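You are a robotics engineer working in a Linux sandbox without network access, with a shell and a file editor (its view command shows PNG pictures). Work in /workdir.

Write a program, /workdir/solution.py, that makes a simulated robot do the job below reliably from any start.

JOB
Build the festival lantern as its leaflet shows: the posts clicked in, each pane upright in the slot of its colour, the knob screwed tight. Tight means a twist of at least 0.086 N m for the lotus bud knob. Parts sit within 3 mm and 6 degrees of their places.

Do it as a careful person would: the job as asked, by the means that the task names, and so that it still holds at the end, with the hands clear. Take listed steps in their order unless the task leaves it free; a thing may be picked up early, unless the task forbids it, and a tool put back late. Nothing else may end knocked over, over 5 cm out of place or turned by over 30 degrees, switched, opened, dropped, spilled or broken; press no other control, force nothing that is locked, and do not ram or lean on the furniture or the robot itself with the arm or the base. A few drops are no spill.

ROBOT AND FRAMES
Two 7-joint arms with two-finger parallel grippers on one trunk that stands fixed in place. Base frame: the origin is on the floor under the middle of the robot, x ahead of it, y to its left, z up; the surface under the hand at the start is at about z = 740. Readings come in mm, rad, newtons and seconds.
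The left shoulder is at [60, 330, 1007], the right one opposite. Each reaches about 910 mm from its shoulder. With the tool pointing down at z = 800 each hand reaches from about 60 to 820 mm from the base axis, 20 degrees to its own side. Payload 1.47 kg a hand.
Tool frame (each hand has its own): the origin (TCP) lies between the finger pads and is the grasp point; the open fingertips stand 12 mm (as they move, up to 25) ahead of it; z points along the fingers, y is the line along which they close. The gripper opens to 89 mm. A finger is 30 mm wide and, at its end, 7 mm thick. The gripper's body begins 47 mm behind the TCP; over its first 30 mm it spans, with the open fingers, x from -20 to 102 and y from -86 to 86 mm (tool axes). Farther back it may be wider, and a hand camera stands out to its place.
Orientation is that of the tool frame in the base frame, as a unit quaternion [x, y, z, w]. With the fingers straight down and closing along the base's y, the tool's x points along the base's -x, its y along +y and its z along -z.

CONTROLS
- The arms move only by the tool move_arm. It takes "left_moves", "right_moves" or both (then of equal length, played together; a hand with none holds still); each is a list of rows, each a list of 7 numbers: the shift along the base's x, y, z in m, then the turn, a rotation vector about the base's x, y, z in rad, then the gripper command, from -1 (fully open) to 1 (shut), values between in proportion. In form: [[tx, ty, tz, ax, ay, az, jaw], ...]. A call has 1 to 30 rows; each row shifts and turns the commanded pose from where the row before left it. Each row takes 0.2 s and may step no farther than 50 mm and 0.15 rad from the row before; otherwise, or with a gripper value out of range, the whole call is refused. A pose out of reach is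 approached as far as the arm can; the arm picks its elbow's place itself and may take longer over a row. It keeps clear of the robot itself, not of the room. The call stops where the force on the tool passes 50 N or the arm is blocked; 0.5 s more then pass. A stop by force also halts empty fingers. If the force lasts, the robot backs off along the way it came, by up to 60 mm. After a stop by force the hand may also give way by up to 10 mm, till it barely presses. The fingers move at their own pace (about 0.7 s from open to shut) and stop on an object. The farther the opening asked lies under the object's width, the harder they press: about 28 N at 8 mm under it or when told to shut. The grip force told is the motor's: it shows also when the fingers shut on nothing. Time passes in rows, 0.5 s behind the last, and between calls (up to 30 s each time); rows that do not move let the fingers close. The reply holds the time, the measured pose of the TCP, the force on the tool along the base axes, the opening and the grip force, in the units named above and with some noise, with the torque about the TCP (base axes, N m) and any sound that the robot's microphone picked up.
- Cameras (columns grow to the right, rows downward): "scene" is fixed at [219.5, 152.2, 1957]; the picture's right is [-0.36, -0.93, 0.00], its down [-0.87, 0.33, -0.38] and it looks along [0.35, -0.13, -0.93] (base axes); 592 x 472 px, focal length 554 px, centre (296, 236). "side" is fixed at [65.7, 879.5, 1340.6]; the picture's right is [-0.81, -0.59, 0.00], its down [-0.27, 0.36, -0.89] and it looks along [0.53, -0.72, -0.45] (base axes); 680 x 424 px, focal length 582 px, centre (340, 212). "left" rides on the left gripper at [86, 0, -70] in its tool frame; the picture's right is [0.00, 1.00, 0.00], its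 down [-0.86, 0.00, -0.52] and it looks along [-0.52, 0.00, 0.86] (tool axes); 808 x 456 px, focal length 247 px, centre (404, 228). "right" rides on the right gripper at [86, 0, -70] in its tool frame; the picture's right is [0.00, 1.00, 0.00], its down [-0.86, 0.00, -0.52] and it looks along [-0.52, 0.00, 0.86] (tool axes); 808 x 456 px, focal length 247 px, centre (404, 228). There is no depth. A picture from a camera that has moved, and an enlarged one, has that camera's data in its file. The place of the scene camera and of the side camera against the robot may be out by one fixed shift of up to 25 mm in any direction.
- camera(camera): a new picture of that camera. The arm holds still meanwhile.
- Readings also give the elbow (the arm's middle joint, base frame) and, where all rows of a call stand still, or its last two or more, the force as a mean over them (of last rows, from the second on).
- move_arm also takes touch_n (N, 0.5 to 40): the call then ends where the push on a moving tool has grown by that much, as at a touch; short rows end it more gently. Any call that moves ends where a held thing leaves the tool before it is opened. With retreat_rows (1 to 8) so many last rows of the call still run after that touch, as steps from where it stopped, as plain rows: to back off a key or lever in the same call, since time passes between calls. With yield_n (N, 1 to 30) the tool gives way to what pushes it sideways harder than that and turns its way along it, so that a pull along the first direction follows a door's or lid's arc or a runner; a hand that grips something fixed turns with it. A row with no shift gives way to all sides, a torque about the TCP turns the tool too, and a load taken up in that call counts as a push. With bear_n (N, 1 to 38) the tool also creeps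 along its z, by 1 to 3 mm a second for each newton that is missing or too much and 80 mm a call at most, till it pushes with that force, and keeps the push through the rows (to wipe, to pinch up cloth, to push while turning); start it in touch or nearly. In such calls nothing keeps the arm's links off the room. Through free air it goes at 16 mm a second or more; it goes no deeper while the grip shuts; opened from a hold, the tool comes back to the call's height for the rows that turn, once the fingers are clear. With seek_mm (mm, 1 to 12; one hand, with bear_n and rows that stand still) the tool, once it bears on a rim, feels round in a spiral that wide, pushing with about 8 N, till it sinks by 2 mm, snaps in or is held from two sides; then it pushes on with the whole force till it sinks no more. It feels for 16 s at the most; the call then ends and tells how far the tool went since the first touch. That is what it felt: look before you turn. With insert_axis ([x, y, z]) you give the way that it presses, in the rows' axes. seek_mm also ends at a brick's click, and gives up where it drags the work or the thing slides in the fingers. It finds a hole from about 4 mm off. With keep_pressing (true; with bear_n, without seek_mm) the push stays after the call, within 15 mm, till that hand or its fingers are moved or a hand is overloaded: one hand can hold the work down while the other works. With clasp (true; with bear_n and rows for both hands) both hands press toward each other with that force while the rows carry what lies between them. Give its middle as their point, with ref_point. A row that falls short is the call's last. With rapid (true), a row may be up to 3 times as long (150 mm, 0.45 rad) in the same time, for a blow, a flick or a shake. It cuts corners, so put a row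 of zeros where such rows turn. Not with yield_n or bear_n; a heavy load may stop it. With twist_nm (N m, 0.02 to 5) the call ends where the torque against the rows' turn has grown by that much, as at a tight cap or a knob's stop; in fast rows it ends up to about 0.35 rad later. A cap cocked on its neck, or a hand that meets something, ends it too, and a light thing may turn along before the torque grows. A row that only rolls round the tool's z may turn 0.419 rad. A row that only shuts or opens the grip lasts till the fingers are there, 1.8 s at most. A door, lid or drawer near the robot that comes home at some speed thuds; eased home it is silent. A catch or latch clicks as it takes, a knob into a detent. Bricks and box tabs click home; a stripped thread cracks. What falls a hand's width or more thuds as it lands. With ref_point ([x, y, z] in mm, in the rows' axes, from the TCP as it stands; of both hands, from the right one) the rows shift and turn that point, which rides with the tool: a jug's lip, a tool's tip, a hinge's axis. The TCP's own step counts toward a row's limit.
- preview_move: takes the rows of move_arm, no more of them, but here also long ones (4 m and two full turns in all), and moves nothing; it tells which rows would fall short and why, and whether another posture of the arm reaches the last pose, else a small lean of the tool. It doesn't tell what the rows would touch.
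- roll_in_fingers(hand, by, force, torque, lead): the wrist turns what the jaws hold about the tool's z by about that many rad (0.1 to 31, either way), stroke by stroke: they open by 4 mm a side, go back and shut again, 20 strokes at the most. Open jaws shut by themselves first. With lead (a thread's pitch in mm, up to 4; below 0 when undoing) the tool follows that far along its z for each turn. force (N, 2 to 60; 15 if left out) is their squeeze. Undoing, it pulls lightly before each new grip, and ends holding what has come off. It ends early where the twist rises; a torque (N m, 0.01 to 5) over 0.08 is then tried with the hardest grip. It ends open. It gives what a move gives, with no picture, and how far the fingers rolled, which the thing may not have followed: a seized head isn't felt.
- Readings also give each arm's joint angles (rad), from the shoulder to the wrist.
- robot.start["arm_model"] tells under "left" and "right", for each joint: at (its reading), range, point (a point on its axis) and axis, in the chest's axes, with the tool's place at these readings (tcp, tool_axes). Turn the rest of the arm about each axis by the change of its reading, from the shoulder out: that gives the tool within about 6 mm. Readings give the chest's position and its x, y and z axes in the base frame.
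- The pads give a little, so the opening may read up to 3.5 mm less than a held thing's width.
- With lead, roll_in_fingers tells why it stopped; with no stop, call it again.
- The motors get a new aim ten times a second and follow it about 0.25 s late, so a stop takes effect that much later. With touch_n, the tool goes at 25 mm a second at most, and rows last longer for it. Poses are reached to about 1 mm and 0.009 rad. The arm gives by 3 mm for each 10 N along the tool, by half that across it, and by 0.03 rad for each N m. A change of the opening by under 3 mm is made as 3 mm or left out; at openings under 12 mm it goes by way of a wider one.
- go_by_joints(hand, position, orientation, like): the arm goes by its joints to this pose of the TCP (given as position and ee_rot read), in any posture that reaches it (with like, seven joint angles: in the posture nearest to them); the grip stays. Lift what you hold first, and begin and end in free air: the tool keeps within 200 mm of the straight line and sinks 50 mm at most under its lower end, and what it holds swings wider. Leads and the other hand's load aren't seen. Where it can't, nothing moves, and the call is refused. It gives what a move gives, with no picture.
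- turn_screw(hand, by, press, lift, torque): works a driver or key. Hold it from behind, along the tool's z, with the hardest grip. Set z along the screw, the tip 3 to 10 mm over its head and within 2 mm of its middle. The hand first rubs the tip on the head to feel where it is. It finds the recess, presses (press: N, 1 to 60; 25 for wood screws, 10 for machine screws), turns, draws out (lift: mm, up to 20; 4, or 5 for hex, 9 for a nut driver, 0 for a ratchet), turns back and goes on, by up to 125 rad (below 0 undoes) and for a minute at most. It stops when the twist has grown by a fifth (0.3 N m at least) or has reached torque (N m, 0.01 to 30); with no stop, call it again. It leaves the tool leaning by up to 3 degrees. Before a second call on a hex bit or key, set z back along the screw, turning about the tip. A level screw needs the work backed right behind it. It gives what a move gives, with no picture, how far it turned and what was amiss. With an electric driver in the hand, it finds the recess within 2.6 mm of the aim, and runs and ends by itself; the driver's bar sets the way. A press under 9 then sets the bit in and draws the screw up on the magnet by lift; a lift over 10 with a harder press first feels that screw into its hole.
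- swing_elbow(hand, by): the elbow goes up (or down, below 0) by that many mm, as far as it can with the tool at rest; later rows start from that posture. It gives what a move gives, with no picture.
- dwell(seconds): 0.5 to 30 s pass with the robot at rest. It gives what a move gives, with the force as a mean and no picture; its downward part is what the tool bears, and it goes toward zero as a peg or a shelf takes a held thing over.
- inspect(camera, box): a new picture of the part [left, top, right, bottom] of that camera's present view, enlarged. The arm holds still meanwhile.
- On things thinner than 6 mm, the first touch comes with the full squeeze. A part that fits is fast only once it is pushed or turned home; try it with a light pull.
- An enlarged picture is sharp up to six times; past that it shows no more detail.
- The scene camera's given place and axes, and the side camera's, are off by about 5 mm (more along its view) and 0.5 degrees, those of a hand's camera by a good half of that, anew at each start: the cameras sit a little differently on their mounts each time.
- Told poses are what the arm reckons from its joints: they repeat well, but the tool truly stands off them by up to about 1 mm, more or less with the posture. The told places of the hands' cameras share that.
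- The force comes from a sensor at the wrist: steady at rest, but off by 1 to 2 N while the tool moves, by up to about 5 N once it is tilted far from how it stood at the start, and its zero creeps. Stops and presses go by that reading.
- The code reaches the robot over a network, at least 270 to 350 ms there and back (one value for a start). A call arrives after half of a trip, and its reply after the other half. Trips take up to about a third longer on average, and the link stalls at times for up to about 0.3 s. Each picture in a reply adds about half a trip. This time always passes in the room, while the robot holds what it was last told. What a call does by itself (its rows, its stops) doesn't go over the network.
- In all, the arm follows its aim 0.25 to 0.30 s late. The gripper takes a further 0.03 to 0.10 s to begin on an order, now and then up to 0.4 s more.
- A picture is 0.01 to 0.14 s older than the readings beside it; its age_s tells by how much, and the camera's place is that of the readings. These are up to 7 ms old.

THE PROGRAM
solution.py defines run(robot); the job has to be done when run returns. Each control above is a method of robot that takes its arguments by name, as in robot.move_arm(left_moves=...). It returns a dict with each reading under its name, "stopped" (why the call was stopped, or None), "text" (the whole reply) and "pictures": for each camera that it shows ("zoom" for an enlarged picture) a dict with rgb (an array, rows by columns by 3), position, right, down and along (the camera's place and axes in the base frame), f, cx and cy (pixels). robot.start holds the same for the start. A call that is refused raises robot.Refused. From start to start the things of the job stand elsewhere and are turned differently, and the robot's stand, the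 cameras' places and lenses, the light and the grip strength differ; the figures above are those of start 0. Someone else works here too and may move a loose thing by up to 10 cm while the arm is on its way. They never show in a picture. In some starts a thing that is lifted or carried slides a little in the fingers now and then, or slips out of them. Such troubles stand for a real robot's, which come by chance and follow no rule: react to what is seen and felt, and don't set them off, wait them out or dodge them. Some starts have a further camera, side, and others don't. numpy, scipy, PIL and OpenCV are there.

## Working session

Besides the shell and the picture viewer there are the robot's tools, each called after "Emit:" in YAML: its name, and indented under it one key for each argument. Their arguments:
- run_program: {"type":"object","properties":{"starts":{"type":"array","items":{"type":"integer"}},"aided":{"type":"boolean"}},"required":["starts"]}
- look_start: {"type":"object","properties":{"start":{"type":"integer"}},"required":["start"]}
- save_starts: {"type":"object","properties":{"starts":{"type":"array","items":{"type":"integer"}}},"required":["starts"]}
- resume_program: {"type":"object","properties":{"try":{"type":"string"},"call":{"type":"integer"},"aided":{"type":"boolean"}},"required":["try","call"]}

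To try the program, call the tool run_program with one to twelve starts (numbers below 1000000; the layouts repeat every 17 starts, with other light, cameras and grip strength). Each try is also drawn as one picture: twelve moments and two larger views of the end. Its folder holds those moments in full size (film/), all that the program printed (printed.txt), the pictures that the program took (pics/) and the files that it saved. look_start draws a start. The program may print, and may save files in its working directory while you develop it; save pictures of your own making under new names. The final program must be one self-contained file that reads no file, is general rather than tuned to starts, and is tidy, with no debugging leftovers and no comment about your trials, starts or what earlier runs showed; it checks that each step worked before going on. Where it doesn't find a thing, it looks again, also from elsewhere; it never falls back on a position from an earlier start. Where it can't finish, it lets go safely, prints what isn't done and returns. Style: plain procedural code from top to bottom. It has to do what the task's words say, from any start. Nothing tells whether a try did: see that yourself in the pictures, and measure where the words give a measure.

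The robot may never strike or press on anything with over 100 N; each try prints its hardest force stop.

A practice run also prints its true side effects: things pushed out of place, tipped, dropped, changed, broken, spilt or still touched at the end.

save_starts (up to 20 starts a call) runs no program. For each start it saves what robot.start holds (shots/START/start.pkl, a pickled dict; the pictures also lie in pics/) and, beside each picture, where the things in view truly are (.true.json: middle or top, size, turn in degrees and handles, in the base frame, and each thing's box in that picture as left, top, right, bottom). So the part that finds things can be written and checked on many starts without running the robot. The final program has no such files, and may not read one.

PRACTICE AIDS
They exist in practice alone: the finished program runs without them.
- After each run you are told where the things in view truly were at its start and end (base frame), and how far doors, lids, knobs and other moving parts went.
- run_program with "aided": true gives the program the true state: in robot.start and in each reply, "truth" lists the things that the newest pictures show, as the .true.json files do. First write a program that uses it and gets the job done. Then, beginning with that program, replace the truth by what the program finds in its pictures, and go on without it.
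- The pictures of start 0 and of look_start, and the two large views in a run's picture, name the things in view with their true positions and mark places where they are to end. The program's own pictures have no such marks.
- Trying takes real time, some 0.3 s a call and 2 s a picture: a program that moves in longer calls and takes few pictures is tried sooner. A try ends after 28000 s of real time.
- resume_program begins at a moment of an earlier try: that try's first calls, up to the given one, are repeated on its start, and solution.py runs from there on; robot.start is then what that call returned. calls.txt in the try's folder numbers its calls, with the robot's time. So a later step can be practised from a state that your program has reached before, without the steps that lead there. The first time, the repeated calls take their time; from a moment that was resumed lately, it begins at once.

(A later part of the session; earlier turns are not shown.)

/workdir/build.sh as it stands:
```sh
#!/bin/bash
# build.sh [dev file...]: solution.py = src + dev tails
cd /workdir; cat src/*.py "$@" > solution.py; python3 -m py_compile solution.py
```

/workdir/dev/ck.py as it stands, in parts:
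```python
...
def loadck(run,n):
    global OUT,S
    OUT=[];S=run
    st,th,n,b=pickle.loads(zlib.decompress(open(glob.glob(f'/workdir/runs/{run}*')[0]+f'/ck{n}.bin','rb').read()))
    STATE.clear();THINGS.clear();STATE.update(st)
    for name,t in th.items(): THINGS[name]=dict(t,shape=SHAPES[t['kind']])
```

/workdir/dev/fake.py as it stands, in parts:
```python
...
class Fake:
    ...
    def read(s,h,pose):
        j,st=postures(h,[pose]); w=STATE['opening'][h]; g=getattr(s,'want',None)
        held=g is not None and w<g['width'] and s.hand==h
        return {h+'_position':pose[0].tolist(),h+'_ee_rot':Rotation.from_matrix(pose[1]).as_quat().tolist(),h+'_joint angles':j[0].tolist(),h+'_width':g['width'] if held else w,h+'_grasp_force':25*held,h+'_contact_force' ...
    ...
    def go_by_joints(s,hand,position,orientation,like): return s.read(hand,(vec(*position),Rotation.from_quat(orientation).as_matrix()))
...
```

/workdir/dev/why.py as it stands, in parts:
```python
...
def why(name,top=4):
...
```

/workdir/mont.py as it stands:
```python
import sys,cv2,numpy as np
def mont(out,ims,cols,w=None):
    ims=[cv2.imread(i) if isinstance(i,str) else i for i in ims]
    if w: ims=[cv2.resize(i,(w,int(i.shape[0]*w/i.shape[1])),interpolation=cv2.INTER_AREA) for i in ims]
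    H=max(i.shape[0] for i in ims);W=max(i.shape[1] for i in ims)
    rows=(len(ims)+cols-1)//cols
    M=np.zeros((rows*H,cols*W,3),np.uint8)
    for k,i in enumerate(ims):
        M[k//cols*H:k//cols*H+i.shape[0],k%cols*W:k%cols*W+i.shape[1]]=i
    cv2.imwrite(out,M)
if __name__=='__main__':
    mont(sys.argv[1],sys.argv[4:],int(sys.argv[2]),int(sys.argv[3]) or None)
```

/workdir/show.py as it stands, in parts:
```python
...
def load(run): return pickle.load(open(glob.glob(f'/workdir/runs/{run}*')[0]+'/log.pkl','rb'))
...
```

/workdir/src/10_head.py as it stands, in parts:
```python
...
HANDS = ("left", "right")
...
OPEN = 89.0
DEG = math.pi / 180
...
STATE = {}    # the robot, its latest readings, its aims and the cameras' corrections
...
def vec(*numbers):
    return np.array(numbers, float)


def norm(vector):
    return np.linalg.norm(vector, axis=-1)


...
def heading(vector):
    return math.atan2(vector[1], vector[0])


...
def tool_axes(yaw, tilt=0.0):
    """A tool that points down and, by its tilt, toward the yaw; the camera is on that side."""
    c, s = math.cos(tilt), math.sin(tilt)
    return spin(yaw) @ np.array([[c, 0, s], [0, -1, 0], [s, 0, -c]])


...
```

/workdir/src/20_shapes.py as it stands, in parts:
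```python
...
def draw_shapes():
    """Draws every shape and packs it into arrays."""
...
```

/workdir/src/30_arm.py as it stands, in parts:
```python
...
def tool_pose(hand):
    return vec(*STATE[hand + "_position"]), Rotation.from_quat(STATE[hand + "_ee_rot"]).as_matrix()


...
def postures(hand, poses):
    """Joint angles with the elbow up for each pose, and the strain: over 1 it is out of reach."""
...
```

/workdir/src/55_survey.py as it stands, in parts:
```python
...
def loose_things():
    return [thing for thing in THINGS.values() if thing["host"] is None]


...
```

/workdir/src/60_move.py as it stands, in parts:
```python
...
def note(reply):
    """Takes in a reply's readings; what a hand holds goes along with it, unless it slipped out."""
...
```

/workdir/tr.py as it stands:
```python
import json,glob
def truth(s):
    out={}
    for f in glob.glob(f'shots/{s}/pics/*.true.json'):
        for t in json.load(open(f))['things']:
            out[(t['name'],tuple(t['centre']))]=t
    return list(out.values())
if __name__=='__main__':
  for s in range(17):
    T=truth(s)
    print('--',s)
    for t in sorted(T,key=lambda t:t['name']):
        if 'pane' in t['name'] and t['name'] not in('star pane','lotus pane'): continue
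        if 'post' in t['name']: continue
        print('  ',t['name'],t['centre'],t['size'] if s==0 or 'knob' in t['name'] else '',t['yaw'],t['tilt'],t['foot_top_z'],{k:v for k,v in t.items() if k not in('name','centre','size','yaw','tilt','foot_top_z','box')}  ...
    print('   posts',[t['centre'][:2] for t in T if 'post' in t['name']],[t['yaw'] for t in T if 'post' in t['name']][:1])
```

```bash
cd /workdir && cat src/50_find.py src/55_survey.py; cat dev/ck.py dev/why.py dev/fake.py dev/ed.py
```

```text
# ---------------------------------------------------------------- finding things

def lying(height, tilt):
    """A pose on the table with z nearly along x."""
    return vec(0, 0, TABLE + height), turn(vec(0, math.pi / 2 + tilt * DEG, 0))


def resting_poses(kind):
    """The ways in which a thing may rest on the table."""
    standing = vec(0, 0, TABLE), LEVEL
    return {"knob": [lying(12, -3.8), standing], "post": [lying(6, 0)],
            "lamp": [standing, lying(15, 0)], "drum": [standing, lying(27, 0)],
            "pane": [(vec(0, 0, TABLE + 2.5), lying(0, 0)[1] @ spin(math.pi / 2))],
            }.get(kind, [standing])


def place_middle(thing, pose, spot):
    """Puts the thing at the pose, shifted till its middle is over the spot."""
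    middle = carry(pose, thing["shape"]["middle"])
    set_pose(thing, shifted(pose, vec(spot[0] - middle[0], spot[1] - middle[1], 0)))


def at_rest(thing, pose):
    """The nearest pose to this one in which the thing rests on the table."""
    rest = max(resting_poses(thing["kind"]), key=lambda rest: -abs(rest[1][2, 2] - pose[1][2, 2]))
    up = pose[1][2]
    if is_upright(rest):
        level = UP
    elif thing["shape"]["fold"]:
        level = np.sign(up[1]) * vec(0, 1, 0)
    else:
        level = unit(up * (1, 1, 0)) * math.sqrt(1 - rest[1][2, 2] ** 2) + rest[1][2, 2] * UP
    return vec(*pose[0][:2], rest[0][2]), pose[1] @ align(level, up)


def unexplained(view, things):
    """The view with the arms, the known things and all beyond the table painted over as wood."""
    table = project(view, grid(range(210, 1091, 20), range(-670, 671, 20), [TABLE]))
    bare = np.zeros(view["rgb"].shape[:2], np.uint8)
    cv2.fillConvexPoly(bare, cv2.convexHull(table.clip(-9999, 9999).astype(np.int32)), 1)
    around = unit(grid(*[(-1, -0.4, 0.4, 1)] * 3))
    for cloud in ([skin_of([thing]) for thing in known_things(things)]
                  + [ball[:3] + ball[3] * around for ball in view["balls"]]):
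        cloud = cloud[pixel_size(view, cloud) * view["f"] > 25]
        if len(cloud):
            hull = cv2.convexHull(project(view, cloud).round().astype(np.int32))
            cv2.fillConvexPoly(bare, hull, 0)
            cv2.polylines(bare, [hull], True, 0, 3)
    rgb = np.where(bare[..., None], view["rgb"], np.float32([130, 98, 66]))
    return dict(view, rgb=rgb, maps={}, grippers={}, balls=np.zeros((0, 4)), alone=True)


def candidates(thing, view, pose, near, reach):
    """Poses like this one, within reach of a spot, at which the view has the thing's colours."""
    shape = thing["shape"]
    step = float(np.clip(shape["radius"] / 9, 5, 20))
    spots = grid(np.arange(220, 1080, step), np.arange(-670, 670, step), [TABLE])
    spots = spots[(norm(spots[:, :2] - near[:2]) < reach) & in_picture(view, spots)]
    if not len(spots):
        return []
    centre = spots[norm(spots - spots.mean(0)).argmin()]
    place_middle(thing, pose, centre)
    pose, middle = thing["pose"], middle_of(thing)
    rough = sweep(thing, view, spots - centre, [0 * UP], step, 30)[0]
    spots = spots[np.argsort(-rough)[:1500]]
    fold = shape["fold"] if is_upright(pose) else 1
    yaws = span(math.pi / fold, max(2 * step / shape["radius"], 0.2))[1:] if fold else [0.0]
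    if thing["kind"] == "leaflet":
        yaws = span(0.8, 0.1)
    scores = sweep(thing, view, spots - centre, np.outer(yaws, UP), step / 2, 100)
    best, poses = scores.max(0), []
    while len(poses) < 3 and best.max() > max(0.12, 0.6 * scores.max()):
        k = best.argmax()
        poses.append(shifted(pivoted(pose, spin(yaws[scores[:, k].argmax()]), middle),
                             spots[k] - centre))
        best[norm(spots - spots[k]) < 0.8 * shape["radius"]] = 0
    return poses


def borne_out(things, views):
    edges, colours, count = evidence(things, views)
    return count >= 20 and edges > 0.45 and colours > 0.25 and edges + colours > 0.95


def settle_on(thing, view, poses, reach, swing):
    """Fits a resting thing from the best of these poses; keeps that if the view bears it out."""
    members, start, scored = family(thing), thing["pose"], []
    for pose in poses:
        set_pose(thing, at_rest(thing, pose))
        scored.append((search(thing, [view], reach, swing), thing["pose"]))
    set_pose(thing, max(scored, key=lambda pair: pair[0])[1])
    fit([view], [resting(thing)])
    if not borne_out(members, [view]):
        set_pose(thing, start)
        return False
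    for member in members:
        member["lost"] = False
    return True


def find(thing, view, near=ORIGIN[0], reach=2000.0):
    """Looks for a thing on all the table that the view shows, then closely at likely spots."""
    start, rests, scored = thing["pose"], resting_poses(thing["kind"]), []
    blank = unexplained(view, family(thing))
    for rest in rests:
        for pose in candidates(thing, blank, rest, near, reach):
            set_pose(thing, pose)
            scored.append((search(thing, [view], thing["shape"]["radius"] / 3, 0.2),
                           thing["pose"]))
    for score, pose in sorted(scored, key=lambda pair: -pair[0])[:3]:
        set_pose(thing, pose)
        spot = middle_of(thing)
        close = photo(view["camera"], room_round(family(thing), 20)) if score > 0.3 else None
        poses, small = [pose], len(rests) > 1
        for rest in rests if small else []:
            place_middle(thing, rest, spot)
            poses.append(thing["pose"])
        if close and settle_on(thing, close, poses, 12 if small else 6, math.pi if small else 0.1):
            return True
    set_pose(thing, start)
    return False


def sort_colours(patches, views):
    """Gives each patch of points one of the panes' six colours."""
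    costs = np.zeros((len(patches), 6))
    for row, points in zip(costs, patches):
        rgb = [sample(view["rgb"], project(view, points[in_sight(view, points, known_things())]))
               for view in views]
        tints = chroma(np.vstack(rgb))
        if len(tints):
            row += [np.percentile(colour_distance(tints, colour), 35) for colour in PANE_ORDER]
    return [PANE_ORDER[k] for k in linear_sum_assignment(costs)[1]]


# ---------------------------------------------------------------- the survey

BLOCK_HOLES = [(hole, LEVEL) for hole in grid((-40, 0, 40), (-20, 20), [5])]
RACK_SLOTS = [(vec(0, 35 * k - 87.5, 6), LEVEL) for k in range(6)]
SOCKETS = [(corner, LEVEL) for corner in ring_of(POST_RING, PLATE)]
SLOTS = [(spin((60 * k + 30) * DEG) @ vec(SLOT_RING, 0, PLATE), spin((60 * k + 120) * DEG))
         for k in range(6)]


def fixed_cameras():
    return [camera for camera in ("scene", "side") if camera in STATE["mounts"]]


def loose_things():
    return [thing for thing in THINGS.values() if thing["host"] is None]


def list_things():
    for kind in ("leaflet", "base", "roof", "frame", "rack", "block", "drum", "lamp", "knob"):
        add_thing(kind, kind)
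    for k, (hole, slot) in enumerate(zip(BLOCK_HOLES, RACK_SLOTS)):
        for kind, holder, seat in (("post", "block", hole), ("pane", "rack", slot)):
            thing = add_thing(f"{kind} {k + 1}", kind, seat, holder)
            thing["station"] = holder_station(holder, seat)


def lookouts():
    """Views to search in, one after the other: the fixed cameras, then the hands from above."""
    for camera in fixed_cameras():
        yield photo(camera)
    for hand in HANDS:
        park(hand)
    for camera in fixed_cameras():
        yield photo(camera)
    for hand in HANDS:
        for x, y in ((480, 120), (640, 120), (640, 400), (400, 400)):
            if travel(hand, (vec(x, SIDE[hand] * y, 1090), tool_axes(0, 0.5))):
                yield photo(hand)
        park(hand)


def find_lost():
    """Searches for all that is lost, from one place after another."""
    views = lookouts()
    while any(thing["lost"] for thing in loose_things()):
        view = next(views, None)
        if view is None:
            return False
        for thing in loose_things():
            if thing["lost"] and not find_seated(thing, view["camera"]):
                find(thing, view)
    return True


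def fit_seated(thing, station, views):
    """Fits a thing that should be at a station, and what carries it. False if it is not there."""
    seat, fold = seat_pose(station), thing["shape"]["fold"]
    turned = heading((seat[1].T @ thing["pose"][1])[:, 0])
    turned -= wrap(turned, 2 * math.pi / fold) if fold else 0
    set_pose(thing, (seat[0], seat[1] @ spin(turned)))
    thing.update(host=None, station=station, lost=False)
    if thing["kind"] == "pane":
        find_lean(thing, views)
    fit(views, [resting(root_of(THINGS[station["host"]]), 2.0), in_holder(thing)])
    there = borne_out([thing], views)
    thing.update(host=station["host"] if there else None, lost=not there)
    return there


def find_seated(thing, camera):
    """Looks for a lost thing at the stations that it was last carried from and to."""
    for station in thing["stations"]:
        if station["host"] and not THINGS[station["host"]]["lost"]:
            set_pose(thing, seat_pose(station))
            view = photo(camera, room_round([thing], 40))
            if view and fit_seated(thing, station, [view]):
                return True
    return False


def share_in_sight(view, things):
    """How much of what the view could show of the things is not hidden by anything else."""
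    clear = dict(view, grippers={}, balls=np.zeros((0, 4)), alone=True)
    return len(edges_in_sight(view, things, 9999)[0]) / max(
        len(edges_in_sight(clear, things, 9999)[0]), 1) * in_picture(view, skin_of(things)).mean()


def refresh(reach=5.0, least=5.0):
    """Checks in the scene camera that the loose things in sight still are where they were."""
    view = photo("scene")
    for thing in loose_things():
        if thing["lost"] or share_in_sight(view, family(thing)) < 0.7:
            continue
        before = thing["pose"]
        if not settle_on(thing, view, [before], reach, 0.03):
            find(thing, view, middle_of(thing), 140)
        if norm(thing["pose"][0] - before[0]) < least:
            set_pose(thing, before)


def sight_base(camera):
    """The base's pose as a camera shows it, free in every way, with the weights of that pose."""
    base = THINGS["base"]
    start, view = base["pose"], photo(camera, room_round([base], 30))
    if view is None or share_in_sight(view, [base]) < 0.4:
        return []
    search(base, [view], 35, 0.1)
    found, best, sighting = base["pose"], 0.0, []
    for depth in span(8 if camera in HANDS else 24, 4 if camera in HANDS else 12):
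        set_pose(base, shifted(found, depth * unit(found[0] - view["told"][0])))
        spread = fit([view], [(base, base["pose"][0], freedom([15] * 3, [1.0] * 3))],
                     (3, 2.5, 1.5, 1.0, 0.7, 0.7, 0.7))
        spread += np.linalg.inv(freedom([0.4] * 3, [0.1] * 3))
        share = evidence([base], [view])[0]
        if share > best and borne_out([base], [view]):
            best, sighting = share, [(view, compose(invert(eye_of(view)), base["pose"]),
                                      np.linalg.cholesky(np.linalg.inv(spread)).T)]
    set_pose(base, start)
    return sighting


def solve_mounts(sightings):
    """Sets how each camera really sits, so that all sightings agree on one base on the table."""
    cameras, base = list(STATE["mounts"]), THINGS["base"]
    slack = np.concatenate([[3 if camera in HANDS else 15] * 3 + [0.4 * DEG] * 3
                            for camera in cameras])

    def unpack(numbers):
        mounts = {camera: (six[:3], turn(six[3:]))
                  for camera, six in zip(cameras, (numbers[3:] * slack).reshape(-1, 6))}
        return (vec(*numbers[:2], TABLE), spin(numbers[2] * DEG)), mounts

    def misfits(numbers):
        (position, axes), mounts = unpack(numbers)
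        rows = [numbers[3:]]
        for view, seen, weights in sightings:
            pose = compose(compose(view["told"], mounts[view["camera"]]), seen)
            rows.append(weights @ np.r_[pose[0] - position, turn_of(pose[1] @ axes.T)])
        return np.concatenate(rows)

    first = np.r_[base["pose"][0][:2], heading(base["pose"][1][:, 0]) / DEG, 0 * slack]
    solution = least_squares(misfits, first, loss="soft_l1", f_scale=2)
    if (np.abs(solution.fun[len(slack):]).reshape(-1, 6).max(1) > 5).sum() > 2:
        return False
    pose, STATE["mounts"] = unpack(solution.x)
    shift = (pose[0] - base["pose"][0]) * (1, 1, 0)
    for thing in loose_things():
        set_pose(thing, shifted(thing["pose"], shift))
    set_pose(base, pose)
    return True


def calibrate():
    """Looks at the base with every camera, the hands' from several sides, to learn their mounts."""
    sightings = [sighting for camera in fixed_cameras() for sighting in sight_base(camera)]
    for hand in HANDS:
        toward = (THINGS["base"]["pose"][0] - shoulder(hand)) * (1, 1, 0)
        bearing, count = heading(toward), len(sightings)
        for lean, roll, height in ((0.1, 1.3, 205), (0.7, 0, 190), (0.1, -1.3, 205), (0, 0, 190)):
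            spot = shoulder(hand) + unit(toward) * min(norm(toward) - 15, 640 + 120 * lean)
            axes = tool_axes(bearing, lean) @ spin(roll)
            if travel(hand, (vec(*spot[:2], TABLE + height), axes)):
                sightings += sight_base(hand)
        park(hand)
        if len(sightings) < count + 3:
            return False
    return solve_mounts(sightings)


def read_colours():
    """Tells the panes' colours, and the colours of the base's slots."""
    panes, rack, base = of_kind("pane"), THINGS["rack"], THINGS["base"]
    views = [photo(camera, room_round(panes, 10)) for camera in fixed_cameras()]
    views = [view for view in views if view]
    settle_on(rack, views[0], [rack["pose"]], 8, 0.03)
    for pane in panes:
        find_lean(pane, views[:1])
    fit(views, [in_holder(pane) for pane in panes], (4, 2.5, 1.5, 1.0))
    bar = grid(range(-26, 27, 2), (-1, 0, 1), [118])
    for pane, colour in zip(panes, sort_colours([carry(p["pose"], bar) for p in panes], views)):
        pane["colour"] = colour
    view = photo("scene", room_round([base], 10))
    fit([view], [resting(base)])
    rails = grid(range(-24, 25, 2), (-5.2, 5.2), [11.8])
    patches = [carry(compose(base["pose"], slot), rails) for slot in SLOTS]
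    STATE["slots"] = dict(zip(sort_colours(patches, [view]), SLOTS))


def in_holder(thing):
    """A part that stands in a hole or slot with some play, as fit takes it."""
    along = 2.5 if thing["kind"] == "pane" else 0.7
    lean = (1.5, 0.3, 1.2) if thing["kind"] == "pane" else (2, 2, 0.01)
    return thing, thing["pose"][0], freedom([along, 0.7, 0.3], lean, thing["pose"][1])


def find_lean(pane, views):
    """Sets a pane's foot on the middle line of its slot and leans it as the views show it best."""
    foot, axes = seat_pose(pane["station"])
    along = np.clip((pane["pose"][0] - foot) @ axes[:, 0], -9, 9)
    foot, axes = foot + along * axes[:, 0], axes @ spin(0 if axes[:, 0] @ pane["pose"][1][:, 0] > 0
                                                        else math.pi)
    set_pose(pane, (foot, axes))
    turns = np.outer(span(8 * DEG, 0.5 * DEG), axes[:, 0])
    scores = sum(sweep(pane, view, np.zeros((1, 3)), turns, 1.0, 200, 250) for view in views)
    set_pose(pane, (foot, turn(turns[scores.argmax()]) @ axes))


def look_over_panes():
    """Measures how the panes in the lantern lean."""
    base = THINGS["base"]
    for hand in HANDS:
        park(hand)
    view = photo("scene", room_round(family(base), 15))
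    start = base["pose"]
    fit([view], [resting(base, 0.5)])
    for pane in of_kind("pane"):
        find_lean(pane, [view])
    set_pose(base, start)


def lean_of(thing):
    return math.acos(min(thing["pose"][1][2, 2], 1))


def survey():
    """Finds everything and learns how the cameras sit."""
    list_things()
    for _ in range(3):
        if not find_lost():
            return False
        if calibrate():
            refresh(12, 0)
            read_colours()
            return True
        for thing in THINGS.values():
            thing["lost"] = True
    return False


# planner from a checkpoint
exec(open('/workdir/dev/why.py').read())
def loadck(run,n):
    global OUT,S
    OUT=[];S=run
    st,th,n,b=pickle.loads(zlib.decompress(open(glob.glob(f'/workdir/runs/{run}*')[0]+f'/ck{n}.bin','rb').read()))
    STATE.clear();THINGS.clear();STATE.update(st)
    for name,t in th.items(): THINGS[name]=dict(t,shape=SHAPES[t['kind']])
exec(open('/workdir/dev/fake.py').read().split("if __name__")[0])
def setup(s,seed=0,gone=()):
    global S,OUT,SEED
    S=s;SEED=s+100*seed;OUT=[];take_stock(Fake(pickle.load(open(f'shots/{S}/start.pkl','rb'))))
    for h in HANDS: go_by_joints(h,parking_pose(h))
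    survey()
    for g in gone: THINGS[g]['lost']=True
def why(name,top=4):
    t=THINGS[name]; rows=[]
    for h in HANDS:
        tree=obstacles(h,family(t),parked=True)
        for g in grips_of(t['kind']):
            for a in np.arange(t['shape']['fold'] or 48)*2*math.pi/(t['shape']['fold'] or 48):
                tool=compose((t['pose'][0],t['pose'][1]@spin(a)),g['pose']); tg=table_gaps(tool,g['width'])
                if tg[0]<0.3 or tg[1]<8 or norm(carry(tool,vec(0,0,-247))-shoulder(h))>760: continue
                j,st=postures(h,[tool,backed(tool)]); ag=arm_gaps(tree,h,j); hg=min(hand_gap(tree,backed(tool,b),g['opening']) for b in (0,30,65)); _,lean,roll=split_axes(h,tool)
                rows.append((max(st.max()-1,0)*100+max(4-ag.min(),0)+max(1.5-hg,0)*10,h,g['tilt'],round(a/DEG),st,ag,round(hg,1),lean[:2],round(roll,1)))
    print(S,name,middle_of(t),t['pose'][1][:,2])
    for r in sorted(rows,key=lambda r:r[0])[:top]: print('   ',*r[1:])
# kinematic dry run with perfect sight: tests planning and routes only
exec(open('/workdir/dev/off.py').read())
KN={0:(404,46),1:(769,64),2:(503,155),3:(787,76),4:(498,35),5:(740,246),6:(761,66),7:(495,305),8:(521,356),9:(503,175),10:(731,213),11:(435,167),12:(513,253),13:(493,366),14:(760,120),15:(398,99),16:(432,358)}
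LF={0:(807,307),1:(942,194),2:(835,289),3:(923,257),4:(952,304),5:(967,237),6:(961,314),7:(933,261),8:(914,358),9:(890,289),10:(935,335),11:(928,360),12:(951,296),13:(944,306),14:(919,258),15:(838,362),16:(936,328)}
class Fake:
    Refused=ValueError
    def __init__(s,d): s.start=d; s.t=0; s.worst=0
    def read(s,h,pose):
        j,st=postures(h,[pose]); w=STATE['opening'][h]; g=getattr(s,'want',None)
        held=g is not None and w<g['width'] and s.hand==h
        return {h+'_position':pose[0].tolist(),h+'_ee_rot':Rotation.from_matrix(pose[1]).as_quat().tolist(),h+'_joint angles':j[0].tolist(),h+'_width':g['width'] if held else w,h+'_grasp_force':25*held,h+'_contact_force':[0,0,0],'stopped':None,'text':'snap twist'}
    def move_arm(s,**k):
        h='left' if 'left_moves' in k else 'right'; rows=np.array(k[h+'_moves']); s.t+=.2*len(rows)+.85
        assert norm(rows[:,:3]).max()<.05 and norm(rows[:,3:6]).max()<.15,(norm(rows[:,:3]).max(),norm(rows[:,3:6]).max())
        return s.read(h,STATE['aim'][h])
    def go_by_joints(s,hand,position,orientation,like): return s.read(hand,(vec(*position),Rotation.from_quat(orientation).as_matrix()))
    def roll_in_fingers(s,hand,**k): return s.read(hand,STATE['aim'][hand])
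def survey():
    list_things(); T=truth(S); g=np.random.default_rng(SEED); J=lambda: g.uniform(-JIT,JIT,2)
    N={'lantern base':'base','lantern lamp':'lamp','shadow drum':'drum','top frame':'frame','lantern roof':'roof'}
    P=pickle.load(open('data/layouts.pkl','rb'))[S]
    for k,(x,y,a) in P.items(): set_pose(THINGS[k],(vec(x,y,TABLE),spin(a*DEG)))
    r=resting_poses('knob')[0]; place_middle(THINGS['knob'],(r[0],spin(g.uniform(0,6.28))@r[1]),KN[S]); place_middle(THINGS['leaflet'],(vec(0,0,TABLE),LEVEL),LF[S])
    for t in THINGS.values(): t['lost']=False
    ps=sorted(of_kind('pane'),key=lambda p:p['pose'][0][0])
    for p,c in zip(ps,'green orange red blue purple yellow'.split()): p['colour']=c
    STATE['slots']=dict(zip(PANE_ORDER,SLOTS[::-1])); return True
def refresh(*a): pass
def look_at(*a): return True
def look_at_joint(*a): return True
def photo(*a): return None
def look_over_panes(): pass
def fit_seated(t,st,v):
    set_pose(t,(seat_pose(st)[0],t['pose'][1])); t['host']=st['host']; return True
def screw(*a): return True
def lower(thing,station):
    h=thing['host']; go(h,shifted(tool_pose(h),-height_over(thing,station)*UP)); return True
def insert(thing,station,angle): go(thing['host'],tool_over(thing,station,angle,0)); return True
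_w=watch
def watch(*a):
    ok=_w(*a)
    if not ok: OUT.append('NOWATCH')
    return ok
def press(*a): return True
_g=grasp
def grasp(thing,hand,grip,angle):
    STATE['robot'].want=grip; STATE['robot'].hand=hand; ok=_g(thing,hand,grip,angle)
    OUT.append(f"{thing['name'].replace(' ','')[:5] if thing['kind'] not in('post','pane') else thing['kind'][:2]}{hand[0].upper()}{grip['tilt']}{'e' if grip['width']==59 else ''}{'' if ok else '!'}"); return ok
_t=travel
def travel(h,g):
    ok=_t(h,g)
    if not ok: OUT.append('NOROUTE')
    return ok
JIT=0;SEED=0
if __name__=='__main__':
  for S in eval(sys.argv[1]):
    SEED=S+100*int(sys.argv[2]); OUT=[]; t0=time.time(); R=Fake(pickle.load(open(f'shots/{S}/start.pkl','rb'))); take_stock(R)
    for h in HANDS: go_by_joints(h,parking_pose(h))
    u=build(); print(S,f'{time.time()-t0:.0f}s sim{R.t:.0f}',u or 'OK',THINGS['base']['pose'][0][:2].round(),' '.join(OUT),flush=True)
def sub(f,a,b,n=1):
    f='/workdir/src/'+[x for x in __import__('os').listdir('/workdir/src') if x.startswith(f)][0] if '/' not in f else f
    s=open(f).read(); assert a in s,(f,a); assert n!=1 or s.count(a)==1,('many',f,a); open(f,'w').write(s.replace(a,b))
def func(f,name,text):
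    """replace a top-level def"""
    import re
    f='/workdir/src/'+[x for x in __import__('os').listdir('/workdir/src') if x.startswith(f)][0]
    s=open(f).read(); m=re.search(r'^def '+name+r'\(.*?(?=^\S(?<![)\]}])|\Z)',s[:],re.S|re.M)
    i=s.index('\ndef '+name+'(')+1; j=re.compile(r'\n\n\n(?=\S|\Z)').search(s,i).end()
    open(f,'w').write(s[:i]+(text.strip('\n')+'\n\n\n' if text.strip() else '')+s[j:])
```

```bash
cd /workdir && cat > /tmp/a.py <<'E'
exec(open('/workdir/dev/off.py').read())
f=open('runs/015_start0/snaps.bin','rb'); last=None
while True:
    try: n,b=pickle.load(f)
    except Exception: break
    st,th,vs,ex=pickle.loads(zlib.decompress(b))
    for h in HANDS:
        j=np.array(st[h+'_joint angles'])
        if last is None or norm(j-last.get(h,0))>0.3:
            STATE.update(st); mine=postures(h,[tool_pose(h)])
            if st['time']<420: print(n,int(st['time']),h[0],np.round(st[h+'_position']),' '.join(f'{x:.2f}' for x in j),'| mine',' '.join(f'{x:.2f}' for x in mine[0][0]), 'elb',np.round(st[h+'_elbow']))
            last=last or {}; last[h]=j
print(st['model']['left']['range'].T.round(2).tolist())
E
python3 /tmp/a.py; sed -n 525,560p runs/015_start0/log.txt | cut -c1-200
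```

```text
1 8 l [ 330.  570. 1070.] -0.72 -0.40 -0.01 2.14 0.00 1.40 -0.02 | mine -0.73 -0.40 0.00 2.14 0.00 1.40 -0.03 elb [  10.  287. 1297.]
1 8 r [ 330. -570. 1070.] -0.71 -0.40 -0.01 2.14 -0.01 1.40 -0.02 | mine -0.73 -0.40 0.00 2.14 0.00 1.40 -0.03 elb [  10. -288. 1297.]
10 86 l [ 331.  570. 1071.] -0.30 -0.42 -0.34 2.13 -0.14 1.42 0.10 | mine -0.73 -0.39 0.00 2.13 0.00 1.41 -0.03 elb [ -17.  325. 1295.]
10 86 r [ 330. -570. 1071.] -1.10 -0.42 0.30 2.13 0.12 1.41 -0.14 | mine -0.72 -0.40 -0.00 2.13 -0.00 1.41 -0.02 elb [  40. -257. 1295.]
32 98 r [386.  16. 830.] -0.85 -1.08 1.57 2.44 1.73 1.05 1.94 | mine 0.78 0.11 0.12 2.52 0.84 0.08 2.30 elb [ -72. -102. 1145.]
42 124 l [379.  26. 831.] 0.56 0.20 0.39 2.26 -0.69 0.91 -0.77 | mine 0.99 0.18 -0.05 2.27 -0.60 0.86 -0.84 elb [ 138.  257. 1285.]
42 124 r [ 330. -570. 1070.] -1.01 -0.41 0.23 2.13 0.09 1.41 -0.12 | mine -0.72 -0.40 -0.00 2.14 -0.00 1.40 -0.03 elb [  33. -264. 1296.]
52 131 l [378. -58. 830.] 0.58 0.27 0.44 2.21 -0.90 0.71 -1.10 | mine 1.08 0.24 -0.08 2.23 -0.75 0.62 -1.20 elb [ 151.  244. 1277.]
53 150 l [ 468. -298.  783.] 0.52 1.02 0.57 1.45 -2.66 0.34 2.22 | mine 1.12 1.03 -0.15 1.66 0.03 -0.58 0.13 elb [ 282.  169. 1123.]
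62 181 l [ 468. -269.  824.] 0.59 0.82 0.43 1.56 -0.17 0.35 2.77 | mine 0.88 0.77 0.09 1.55 0.39 0.37 2.40 elb [ 253.  175. 1172.]
70 194 l [462. -79. 824.] 0.14 0.48 0.59 2.08 -2.47 0.16 2.21 | mine 0.82 0.44 -0.02 2.41 0.00 -0.49 0.01 elb [ 228.  278. 1247.]
71 213 l [663. -48. 822.] 0.45 0.77 -0.06 1.63 -1.34 -0.18 1.22 | mine 0.46 0.73 0.12 1.84 0.07 -0.21 -0.16 elb [ 279.  227. 1181.]
71 213 r [ 685. -370.  930.] -0.55 0.73 0.52 1.24 0.10 1.33 -0.60 | mine -0.24 0.68 0.04 1.23 0.41 1.38 -0.76 elb [ 269. -427. 1195.]
76 232 l [626. -21. 843.] 0.76 0.66 -0.45 1.86 -1.19 -0.37 1.20 | mine 0.42 0.58 0.16 2.05 0.09 -0.26 -0.19 elb [ 233.  198. 1210.]
84 250 l [ 330.  570. 1070.] 0.38 0.50 -1.60 1.64 -2.63 -1.52 2.59 | mine -0.73 -0.40 0.00 2.14 0.01 1.40 -0.03 elb [ 209.  328. 1265.]
84 250 r [796. -34. 814.] 0.36 0.99 -0.02 1.43 -0.26 -0.16 0.23 | mine 0.37 0.99 0.01 1.44 0.00 -0.17 -0.02 elb [ 317. -234. 1123.]
85 284 l [587. 274. 929.] 0.28 0.95 -0.94 1.44 -1.66 -1.65 3.06 | mine -0.26 0.24 0.08 2.02 0.95 1.09 0.09 elb [ 319.  299. 1151.]
85 284 r [658. -54. 901.] 0.71 0.46 -0.33 2.13 -0.18 -0.30 0.31 | mine 0.68 0.45 -0.27 2.14 -0.09 -0.30 0.21 elb [ 203. -229. 1248.]
97 323 l [574. -65. 837.] 1.06 0.68 -0.66 1.99 -0.99 -0.46 1.11 | mine 0.61 0.55 0.05 2.13 0.02 -0.33 -0.06 elb [ 193.  158. 1210.]
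97 323 r [ 330. -570. 1070.] 1.86 0.45 -2.70 2.13 0.18 1.42 -0.21 | mine -0.72 -0.40 -0.00 2.14 -0.01 1.40 -0.02 elb [  57. -241. 1291.]
98 340 l [407. -24. 835.] 1.86 0.55 -1.17 2.65 -0.51 -0.64 0.83 | mine 1.23 0.28 -0.35 2.69 0.15 -0.58 0.09 elb [  57.  153. 1247.]
113 349 l [598. 175. 928.] 2.69 -0.48 -2.26 1.72 -0.40 1.14 0.02 | mine 0.28 0.33 -0.00 1.73 -0.00 1.08 -0.24 elb [ 225.  365. 1252.]
115 378 l [600. 175. 893.] 2.40 -1.21 -1.53 1.68 -1.20 1.56 0.38 | mine 0.28 0.37 0.00 1.78 0.01 0.99 -0.30 elb [ 297.  475. 1113.]
115 378 r [432.  18. 930.] 2.44 1.14 -1.72 2.51 2.02 0.84 0.17 | mine 0.74 -0.03 0.01 2.68 -0.01 -0.36 1.41 elb [-106. -120. 1137.]
127 408 r [ 330. -570. 1070.] 1.87 0.45 -2.71 2.13 0.18 1.42 -0.21 | mine -0.73 -0.40 -0.00 2.14 -0.00 1.40 -0.03 elb [  57. -243. 1292.]
[[-3.05, -2.02, -3.05, -0.05, -3.05, -1.66, -3.05], [3.05, 2.06, 3.05, 3.16, 3.05, 3.11, 3.05]]
   > look_at post 2 left
    > find_again block left view:left
     fit [113] left block [643.3 163.2 741.1] yaw 12.0 z [-0. -0.] moved [ 0.1 -1.2  1.1] 1.0deg ev 0.74 0.33 103
    < find_again True 
    fit [114] left post 2 [600.1 174.6 746.2] yaw 12.0 z [-0.5  0.2] moved [0.  0.1 0. ] 0.5deg ev 0.92 0.68 280
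   < look_at True 
   #182 t352  l1  [598.1 174.4 924.8] F [ 0.2 -0.2 -0.2] T [40 30 10] w 26.9 0.0  
   #183 t355  l2 {'touch_n': 5} [599.1 175.9 863.5] F [ 0.3  0.3 -0.2] T [-30  40  10] w 26.9 0.0  
   #184 t356  l1 {'touch_n': 5} [599.1 174.9 864. ] F [ 0.3  0.1 -0.3] T [-20  50  10] w 26.9 0.1  
   #185 t357  l1  [599.1 174.9 863.9] F [ 0.4  0.3 -0.4] T [-20  50  10] w 12.1 19.8  
  < grasp True 
  #186 t359  l1 {'touch_n': 6} [599.  174.8 892. ] F [ 0.1  0.6 -0.3] T [-90  20   0] w 12.1 20.0  
 < take True 
 > put post 2 @base 5.37
  > travel left [ 569.6  -68.4 1021.2]
   #187 t363  l14  [ 565.4  -17.1 1040.4] F [-0.3  0.2 -0.8] T [-60 -30  10] w 12.1 19.7  left hand out of reach, approached as far as the arm can: row 10 (row 10: joint 1 at its end (1 is at the shou
   #188 t364  l2  [ 565.3  -17.  1040.3] F [ 0.3  0.3 -0.5] T [-50  50  10] w 12.1 19.9  left hand out of reach, approached as far as the arm can: row 1 (row 1: joint 1 at its end (1 is at the shoulde
   #189 t365  l2  [ 564.7  -18.2 1039.3] F [ 0.1  0.5 -0.5] T [-80  10  20] w 12.1 19.4  left hand out of reach, approached as far as the arm can: row 1 (row 1: joint 1 at its end (1 is at the shoulde
   #190 t366  l2  [ 564.4  -18.8 1039.2] F [-0.1  0.5 -0.6] T [-80 -10  10] w 12.1 19.8  left hand out of reach, approached as far as the arm can: row 1 (row 1: joint 1 at its end (1 is at the shoulde
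  < travel False 
 < put False 
 > put_back post 2 @block
  > put post 2 @block 0.00
   > travel left [600.1 174.4 891.9]
    #191 t371  l17  [586.7 324.2 945.4] F [ 0.1  0.5 -0.4] T [-80  20   0] w 12.1 19.6  
    #192 t372  l4  [600.3 175.  892.3] F [ 0.5  0.2 -0.3] T [-20  60   0] w 12.1 20.0  
   < travel True 
   > watch right post 2 @block
    > travel right [432.   17.5 930. ]
     #193 t378  r21  [431.   15.8 930. ] F [0.  0.  0.5] T [-30  60 -20] w 88.9 0.1  
     #194 t379  r1  [431.7  17.8 930.1] F [ 0.1 -0.1  0.3] T [10 40  0] w 88.9 0.0  
    < travel True 
   < watch True 
   > look_at_joint post 2 @block [right] 1.00
    fit [115, 116, 117] left post 2 [599.3 174.  776.6] yaw 8.3 z [ 0.4 -0. ] moved [-0.4 -0.4  1.6] 0.6deg ev 0.92 0.56 566
    fit [115, 116, 117] left block [642.7 163.4 741.5] yaw 11.7 z [ 0.  -0.1] moved [-0.6  0.2  1.5] 0.3deg ev 0.81 0.42 382
```

```bash
cd /workdir
cat > /tmp/a.py <<'E'
exec(open('/workdir/dev/ck.py').read())
loadck('015_start12',91)
for t in loose_things(): print(t['name'],t['pose'][0],round(heading(t['pose'][1][:,0])/DEG))
why('drum',8)
for s in range(17):
    d=pickle.load(open(f'shots/{s}/start.pkl','rb')); print(s,d['left_position'],d['right_position'],d['chest position'])
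E
python3 /tmp/a.py; ls runs/015_start12/ | grep -v "^f0\|^ck"; ls runs/015_start12/film
```

```text
leaflet [850.48 280.81 739.79] 5
base [638.22 -18.81 739.82] 35
roof [ 589.61 -404.16  740.01] 16
frame [679.84 383.79 739.98] -16
rack [ 703.41 -210.04  739.95] 78
block [651.67 182.59 740.  ] -2
drum [ 888.71 -175.25  740.  ] 0
knob [479.59 328.76 740.1 ] 52
015_start12 drum [ 888.69 -175.26  768.  ] [ 0. -0.  1.]
    right 35 345 [1.   0.68] [40.09 86.96] 6.0 [-0.31 -0.52] -0.5
    right 50 338 [0.92 0.54] [ 8.35 50.5 ] 0.0 [-0.58 -0.65] -0.7
    right 62 330 [0.97 0.63] [ 5.56 15.2 ] 0.0 [-0.86 -0.65] -0.9
    right 35 0 [0.89 0.51] [27.59 76.65] 0.0 [-0.14 -0.6 ] -0.2
    right 35 7 [0.87 0.48] [23.68 74.84] 0.0 [-0.04 -0.61] -0.1
    right 35 15 [0.87 0.48] [21.95 74.7 ] 0.0 [ 0.06 -0.61] 0.1
    right 35 22 [0.9  0.52] [22.08 74.96] 0.0 [ 0.15 -0.59] 0.3
    right 35 30 [0.95 0.6 ] [22.89 76.08] 0.0 [ 0.24 -0.56] 0.4
0 [455.7, 661.6, 1039.2] [338.4, -618.7, 1052.7] [-0.0, 0.1, 1007.1]
1 [490.5, 615.5, 1013.1] [395.9, -239.5, 1073.0] [0.1, 0.1, 1007.0]
2 [427.5, 178.3, 1080.0] [355.3, -600.8, 1028.5] [0.1, -0.1, 1006.9]
3 [447.6, 116.2, 1004.2] [420.1, -195.4, 1046.4] [0.0, -0.1, 1007.1]
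4 [411.2, 212.4, 1033.1] [349.8, -607.5, 1061.0] [0.0, -0.0, 1007.0]
5 [469.1, 645.0, 1017.5] [419.3, -196.0, 1068.3] [-0.0, -0.1, 1007.0]
6 [453.4, 300.7, 1048.6] [378.0, -573.5, 1090.3] [-0.1, 0.1, 1007.1]
7 [338.3, 618.3, 1046.2] [455.5, -661.8, 1050.0] [0.3, 0.1, 1007.2]
8 [425.8, 181.6, 1026.7] [409.0, -215.9, 1078.8] [-0.1, 0.1, 1007.1]
9 [591.9, 233.8, 994.5] [400.5, -231.9, 1059.9] [-0.1, 0.1, 1006.9]
10 [438.3, 148.8, 1060.7] [352.7, -603.3, 1067.7] [0.2, -0.0, 1007.0]
11 [443.8, 675.0, 1033.0] [417.2, -199.2, 1034.7] [0.2, 0.0, 1007.0]
12 [447.9, 670.7, 1008.5] [420.5, -193.6, 1013.6] [-0.1, -0.1, 1007.1]
13 [428.2, 175.4, 1053.5] [447.6, -671.2, 1031.8] [-0.0, 0.0, 1007.2]
14 [413.0, 209.0, 1061.8] [434.1, -160.9, 992.9] [0.0, -0.2, 1007.0]
15 [356.8, 599.3, 1066.5] [437.0, -153.8, 1052.3] [-0.0, 0.1, 1006.9]
16 [460.5, 253.1, 1015.6] [465.2, -649.8, 993.8] [0.1, -0.1, 1007.0]
calls.txt
film
film.png
log.txt
pics
printed.txt
snaps.bin
solution.py
00_0s.png
01_15s.png
02_34s.png
03_47s.png
04_66s.png
05_83s.png
06_96s.png
07_121s.png
08_141s.png
09_158s.png
10_189s.png
11_203s.png
```

View /workdir/runs/015_start12/film/11_203s.png

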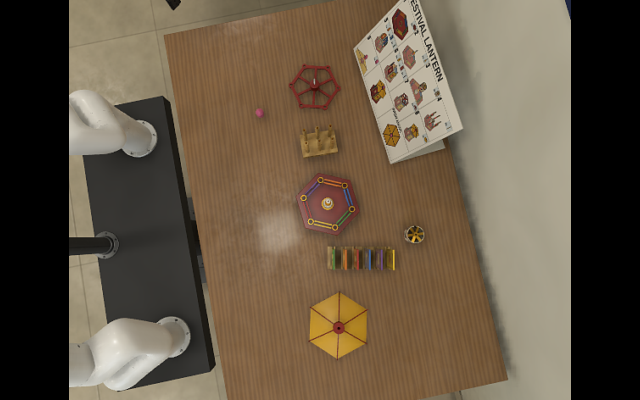

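```bash
cd /workdir && grep -n "CHECKPOINT\|#1[2-5][0-9] " runs/015_start0/log.txt | cut -c1-110 | head -40
cat > /tmp/t.py <<'E'


def run(robot):
    np.set_printoptions(suppress=True, precision=2, linewidth=200)
    import pickle
    STATE.clear(); draw_shapes(); note(robot.start)
    STATE['model']=MODEL
    STATE.update({"robot": robot, "opening": dict.fromkeys(HANDS, OPEN), "aim": {hand: tool_pose(hand) for hand in HANDS}})
    def show(tag,h): print(tag,h,round(STATE['time'],1),np.round(STATE[h+'_position']),np.array(STATE[h+'_joint angles']),STATE['stopped'])
    show('start','left'); show('start','right')
    for h,g in (('left',(vec(330,570,1070),tool_axes(.7))),('left',(vec(420,700,1040),tool_axes(.8)))):
        like = postures(h,[g])[0][0]
        try:
            note(robot.go_by_joints(hand=h, position=g[0].tolist(), like=like.tolist(), orientation=Rotation.from_matrix(g[1]).as_quat().tolist()))
            print([l for l in STATE['text'].split('\n') if not l.startswith(('left_','right_','chest'))])
        except robot.Refused as e: print('REFUSED',e)
        show('after',h)
E
python3 - <<'E'
import pickle,zlib
st=pickle.loads(zlib.decompress(open('/workdir/runs/015_start0/ck178.bin','rb').read()))[0]
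import base64
open('/tmp/m.py','w').write("import pickle,base64\nMODEL=pickle.loads(base64.b64decode(%r))\n"%base64.b64encode(pickle.dumps(st['model'])))
E
./build.sh /tmp/m.py /tmp/t.py
```

```text
3:CHECKPOINT 2 survey 
123:CHECKPOINT 38 stand_knob 
285:CHECKPOINT 82 bring lamp
366:CHECKPOINT 117 bring drum
382:    #120 t244  l1  [ 329.9  570.7 1069.7] F [ 0.2  0.1 -0.2] T [-20  30  10] w 45.2 0.1  
385:    #121 t249  r19  [797.  -35.9 814.3] F [ 0.2 -0.3  0. ] T [50 20 20] w 68.6 0.0  
386:    #122 t250  r1  [796.5 -34.3 814.4] F [0.  0.1 0.4] T [-10  50 -30] w 68.6 0.0  
393:   #124 t252  r1  [802.  -34.  812.4] F [-0.1  0.   0.2] T [  0  20 -20] w 68.6 0.0  
394:   #125 t255  r2 {'touch_n': 5} [843.7 -16.2 773. ] F [-0.1  0.   0.1] T [ 10 -10 -20] w 68.6 0.1  
395:   #126 t256  r1  [843.6 -16.2 772.9] F [-0.1  0.   0.2] T [ 10  20 -10] w 53.4 7.6  
397:  #127 t258  r1 {'touch_n': 6} [843.9 -16.2 785. ] F [-0.1 -0.1 -0.1] T [ 20   0 -10] w 53.4 7.0  
401:   #128 t261  r12  [658.1 -53.5 901. ] F [0.  0.  0.3] T [  0  50 -10] w 53.4 7.2  
405:    #129 t264  l14  [ 523.6  302.9 1034.8] F [ 0.4  0.3 -0.8] T [-110   20  -30] w 88.5 0.0  left hand out
406:    #130 t265  l4  [ 525.2  299.4 1032.9] F [ 0.1  0.3 -0.5] T [-80 -10 -10] w 88.5 0.1  left hand out of 
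407:    #131 t266  l4  [ 527.6  296.  1031.3] F [-0.4  0.3 -0.2] T [-40 -70  20] w 88.5 0.0  left hand out of 
408:    #132 t267  l4  [ 529.5  292.1 1030.3] F [ 0.2 -0.3 -0.7] T [-10  10   0] w 88.5 0.1  left hand out of 
411:    #133 t270  l12  [ 329.9  624.8 1053.7] F [-0.2  0.3  0.1] T [-50 -20 -30] w 88.5 0.0  
412:    #134 t273  l12  [ 520.5  366.6 1028.3] F [ 0.3  0.6 -0.5] T [-100   50  -20] w 88.5 0.1  left hand out
413:    #135 t274  l4  [ 521.   365.4 1027.6] F [ 0.   0.2 -0.4] T [-50   0  10] w 88.5 0.1  left hand out of 
414:    #136 t275  l4  [ 521.6  363.2 1027. ] F [-0.2  0.1 -0.4] T [-30 -50   0] w 88.5 0.0  left hand out of 
417:    #137 t278  l8  [367.8 567.6 952.1] F [0.4 0.1 0.1] T [-20  60   0] w 88.5 0.0  
418:    #138 t282  l10  [583.7 280.4 930. ] F [ 0.   0.2 -0.2] T [-30   0   0] w 88.5 0.0  left hand out of re
419:    #139 t283  l1  [585.3 276.3 929.7] F [ 0.2 -0.4 -0.6] T [-30   0 -10] w 88.5 0.0  left hand out of rea
420:    #140 t284  l1  [586.9 274.5 928.9] F [ 0.1  0.  -0.3] T [-40  10 -10] w 88.5 0.1  left hand out of rea
428:   #145 t289  r2 {'touch_n': 5} [659.8 -53.1 853.9] F [ 0.1 -0.1  0.4] T [10 50  0] w 53.4 6.9  
434:    #148 t292  r1  [659.5 -52.7 852.2] F [ 0.  -0.3  0.2] T [40 20 10] w 53.4 7.4  
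435:    #149 t293  r1  [659.9 -53.  850.4] F [0.  0.  0.2] T [  0  40 -10] w 53.4 6.9  
436:    #150 t294  r1  [659.4 -52.9 849.3] F [0.1 0.  0.4] T [-10  60 -10] w 53.4 8.0  
437:    #151 t295  r1  [660.5 -53.6 848. ] F [-0.1  0.   0.4] T [-10  40 -20] w 53.4 7.3  
438:    #152 t296  r1  [659.7 -53.4 847.2] F [ 0.1 -0.1  0.3] T [  0  60 -10] w 53.4 7.4  
439:    #153 t297  r1  [660.6 -53.5 845.6] F [-0.5  0.1  0.2] T [  0 -20 -40] w 53.4 7.3  
440:    #154 t298  r1  [659.6 -52.9 844.9] F [0.  0.1 0.2] T [  0  30 -10] w 53.4 7.4  
441:    #155 t299  r1  [660.4 -53.8 843.1] F [-0.2  0.4  0.4] T [-50  50 -70] w 53.4 7.2  
444:    #156 t301  r8 {'touch_n': 3} [660.6 -53.4 827.2] F [-0.2  0.3  0.1] T [-10   0 -50] w 53.4 7.5  
450:   #157 t303  r1  [660.5 -53.4 827.2] F [-0.2  0.1  0.2] T [-10   0 -40] w 69.0 0.1  
451:   #158 t304  r2  [614.1 -72.3 869.5] F [0.  0.  0.2] T [  0  30 -30] w 69.0 0.0  
459:CHECKPOINT 160 slide_base 
507:CHECKPOINT 178 bring post 2
```

Emit:
resume_program:
  try: "015_start0"
  call: 120

```text
start 0: the program ran to its end; ended at 252 s after 2 calls; force stops 0; side effects: none; picture: runs/016_start0/film.png
truly, at the start (base frame, mm): lantern base middle [665.0, -49.0, 756.0], turned -99.0 degrees; lantern lamp middle [495.0, -113.0, 790.0], turned -7.0 degrees; shadow drum middle [849.0, -13.0, 768.0], turned -159.0 degrees; carp pane middle [695.0, -237.0, 805.0], turned -85.0 degrees; star pane middle [800.0, -228.0, 805.0], turned -85.0 degrees; lotus pane middle [626.0, -243.0, 805.0], turned -85.0 degrees; moon pane middle [730.0, -234.0, 805.0], turned -85.0 degrees; hare pane middle [661.0, -240.0, 805.0], turned -85.0 degrees; drum pane middle [765.0, -231.0, 805.0], turned -85.0 degrees; top frame middle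 [579.0, 365.0, 772.0], turned 167.0 degrees; lantern roof middle [574.0, -524.0, 762.0], turned 31.0 degrees; lantern post middle [598.0, 175.0, 813.0], turned -79.0 degrees; lantern post middle [638.0, 183.0, 813.0], turned -79.0 degrees; lantern post middle [677.0, 191.0, 813.0], turned -79.0 degrees; lantern post middle [606.0, 136.0, 813.0], turned -79.0 degrees; lantern post middle [646.0, 144.0, 813.0], turned -79.0 degrees
truly, at the end (base frame, mm): lantern base middle [665.0, -49.0, 756.0], turned -99.0 degrees; lantern lamp middle [665.0, -50.0, 808.0], turned 3.0 degrees; shadow drum middle [849.0, -13.0, 768.0], turned -159.0 degrees; carp pane middle [695.0, -237.0, 805.0], turned -85.0 degrees; star pane middle [800.0, -228.0, 805.0], turned -85.0 degrees; lotus pane middle [626.0, -243.0, 805.0], turned -85.0 degrees; moon pane middle [730.0, -234.0, 805.0], turned -85.0 degrees; hare pane middle [661.0, -240.0, 805.0], turned -85.0 degrees; drum pane middle [765.0, -231.0, 805.0], turned -85.0 degrees; top frame middle [579.0, 365.0, 772.0], turned 167.0 degrees; lantern roof middle [574.0, -524.0, 762.0], turned 31.0 degrees; lantern post middle [598.0, 175.0, 813.0], turned -79.0 degrees; lantern post middle [638.0, 183.0, 813.0], turned -79.0 degrees; lantern post middle [677.0, 191.0, 813.0], turned -79.0 degrees; lantern post middle [606.0, 136.0, 813.0], turned -79.0 degrees; lantern post middle [646.0, 144.0, 813.0], turned -79.0 degrees
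start left 244.1 [ 330.  571. 1070.] [ 0.37  0.5  -1.59  1.64 -2.64 -1.53  2.59] None
start right 244.1 [ 685. -370.  930.] [-0.55  0.73  0.52  1.24  0.11  1.33 -0.6 ] None
['time: 249.8']
after left 249.8 [ 330.  570. 1070.] [-0.71 -0.4  -0.01  2.14 -0.01  1.4  -0.02] None
['time: 251.4']
after left 251.4 [ 420.  700. 1040.] [-0.74  0.13 -0.07  1.68  0.01  1.33 -0.01] None
```

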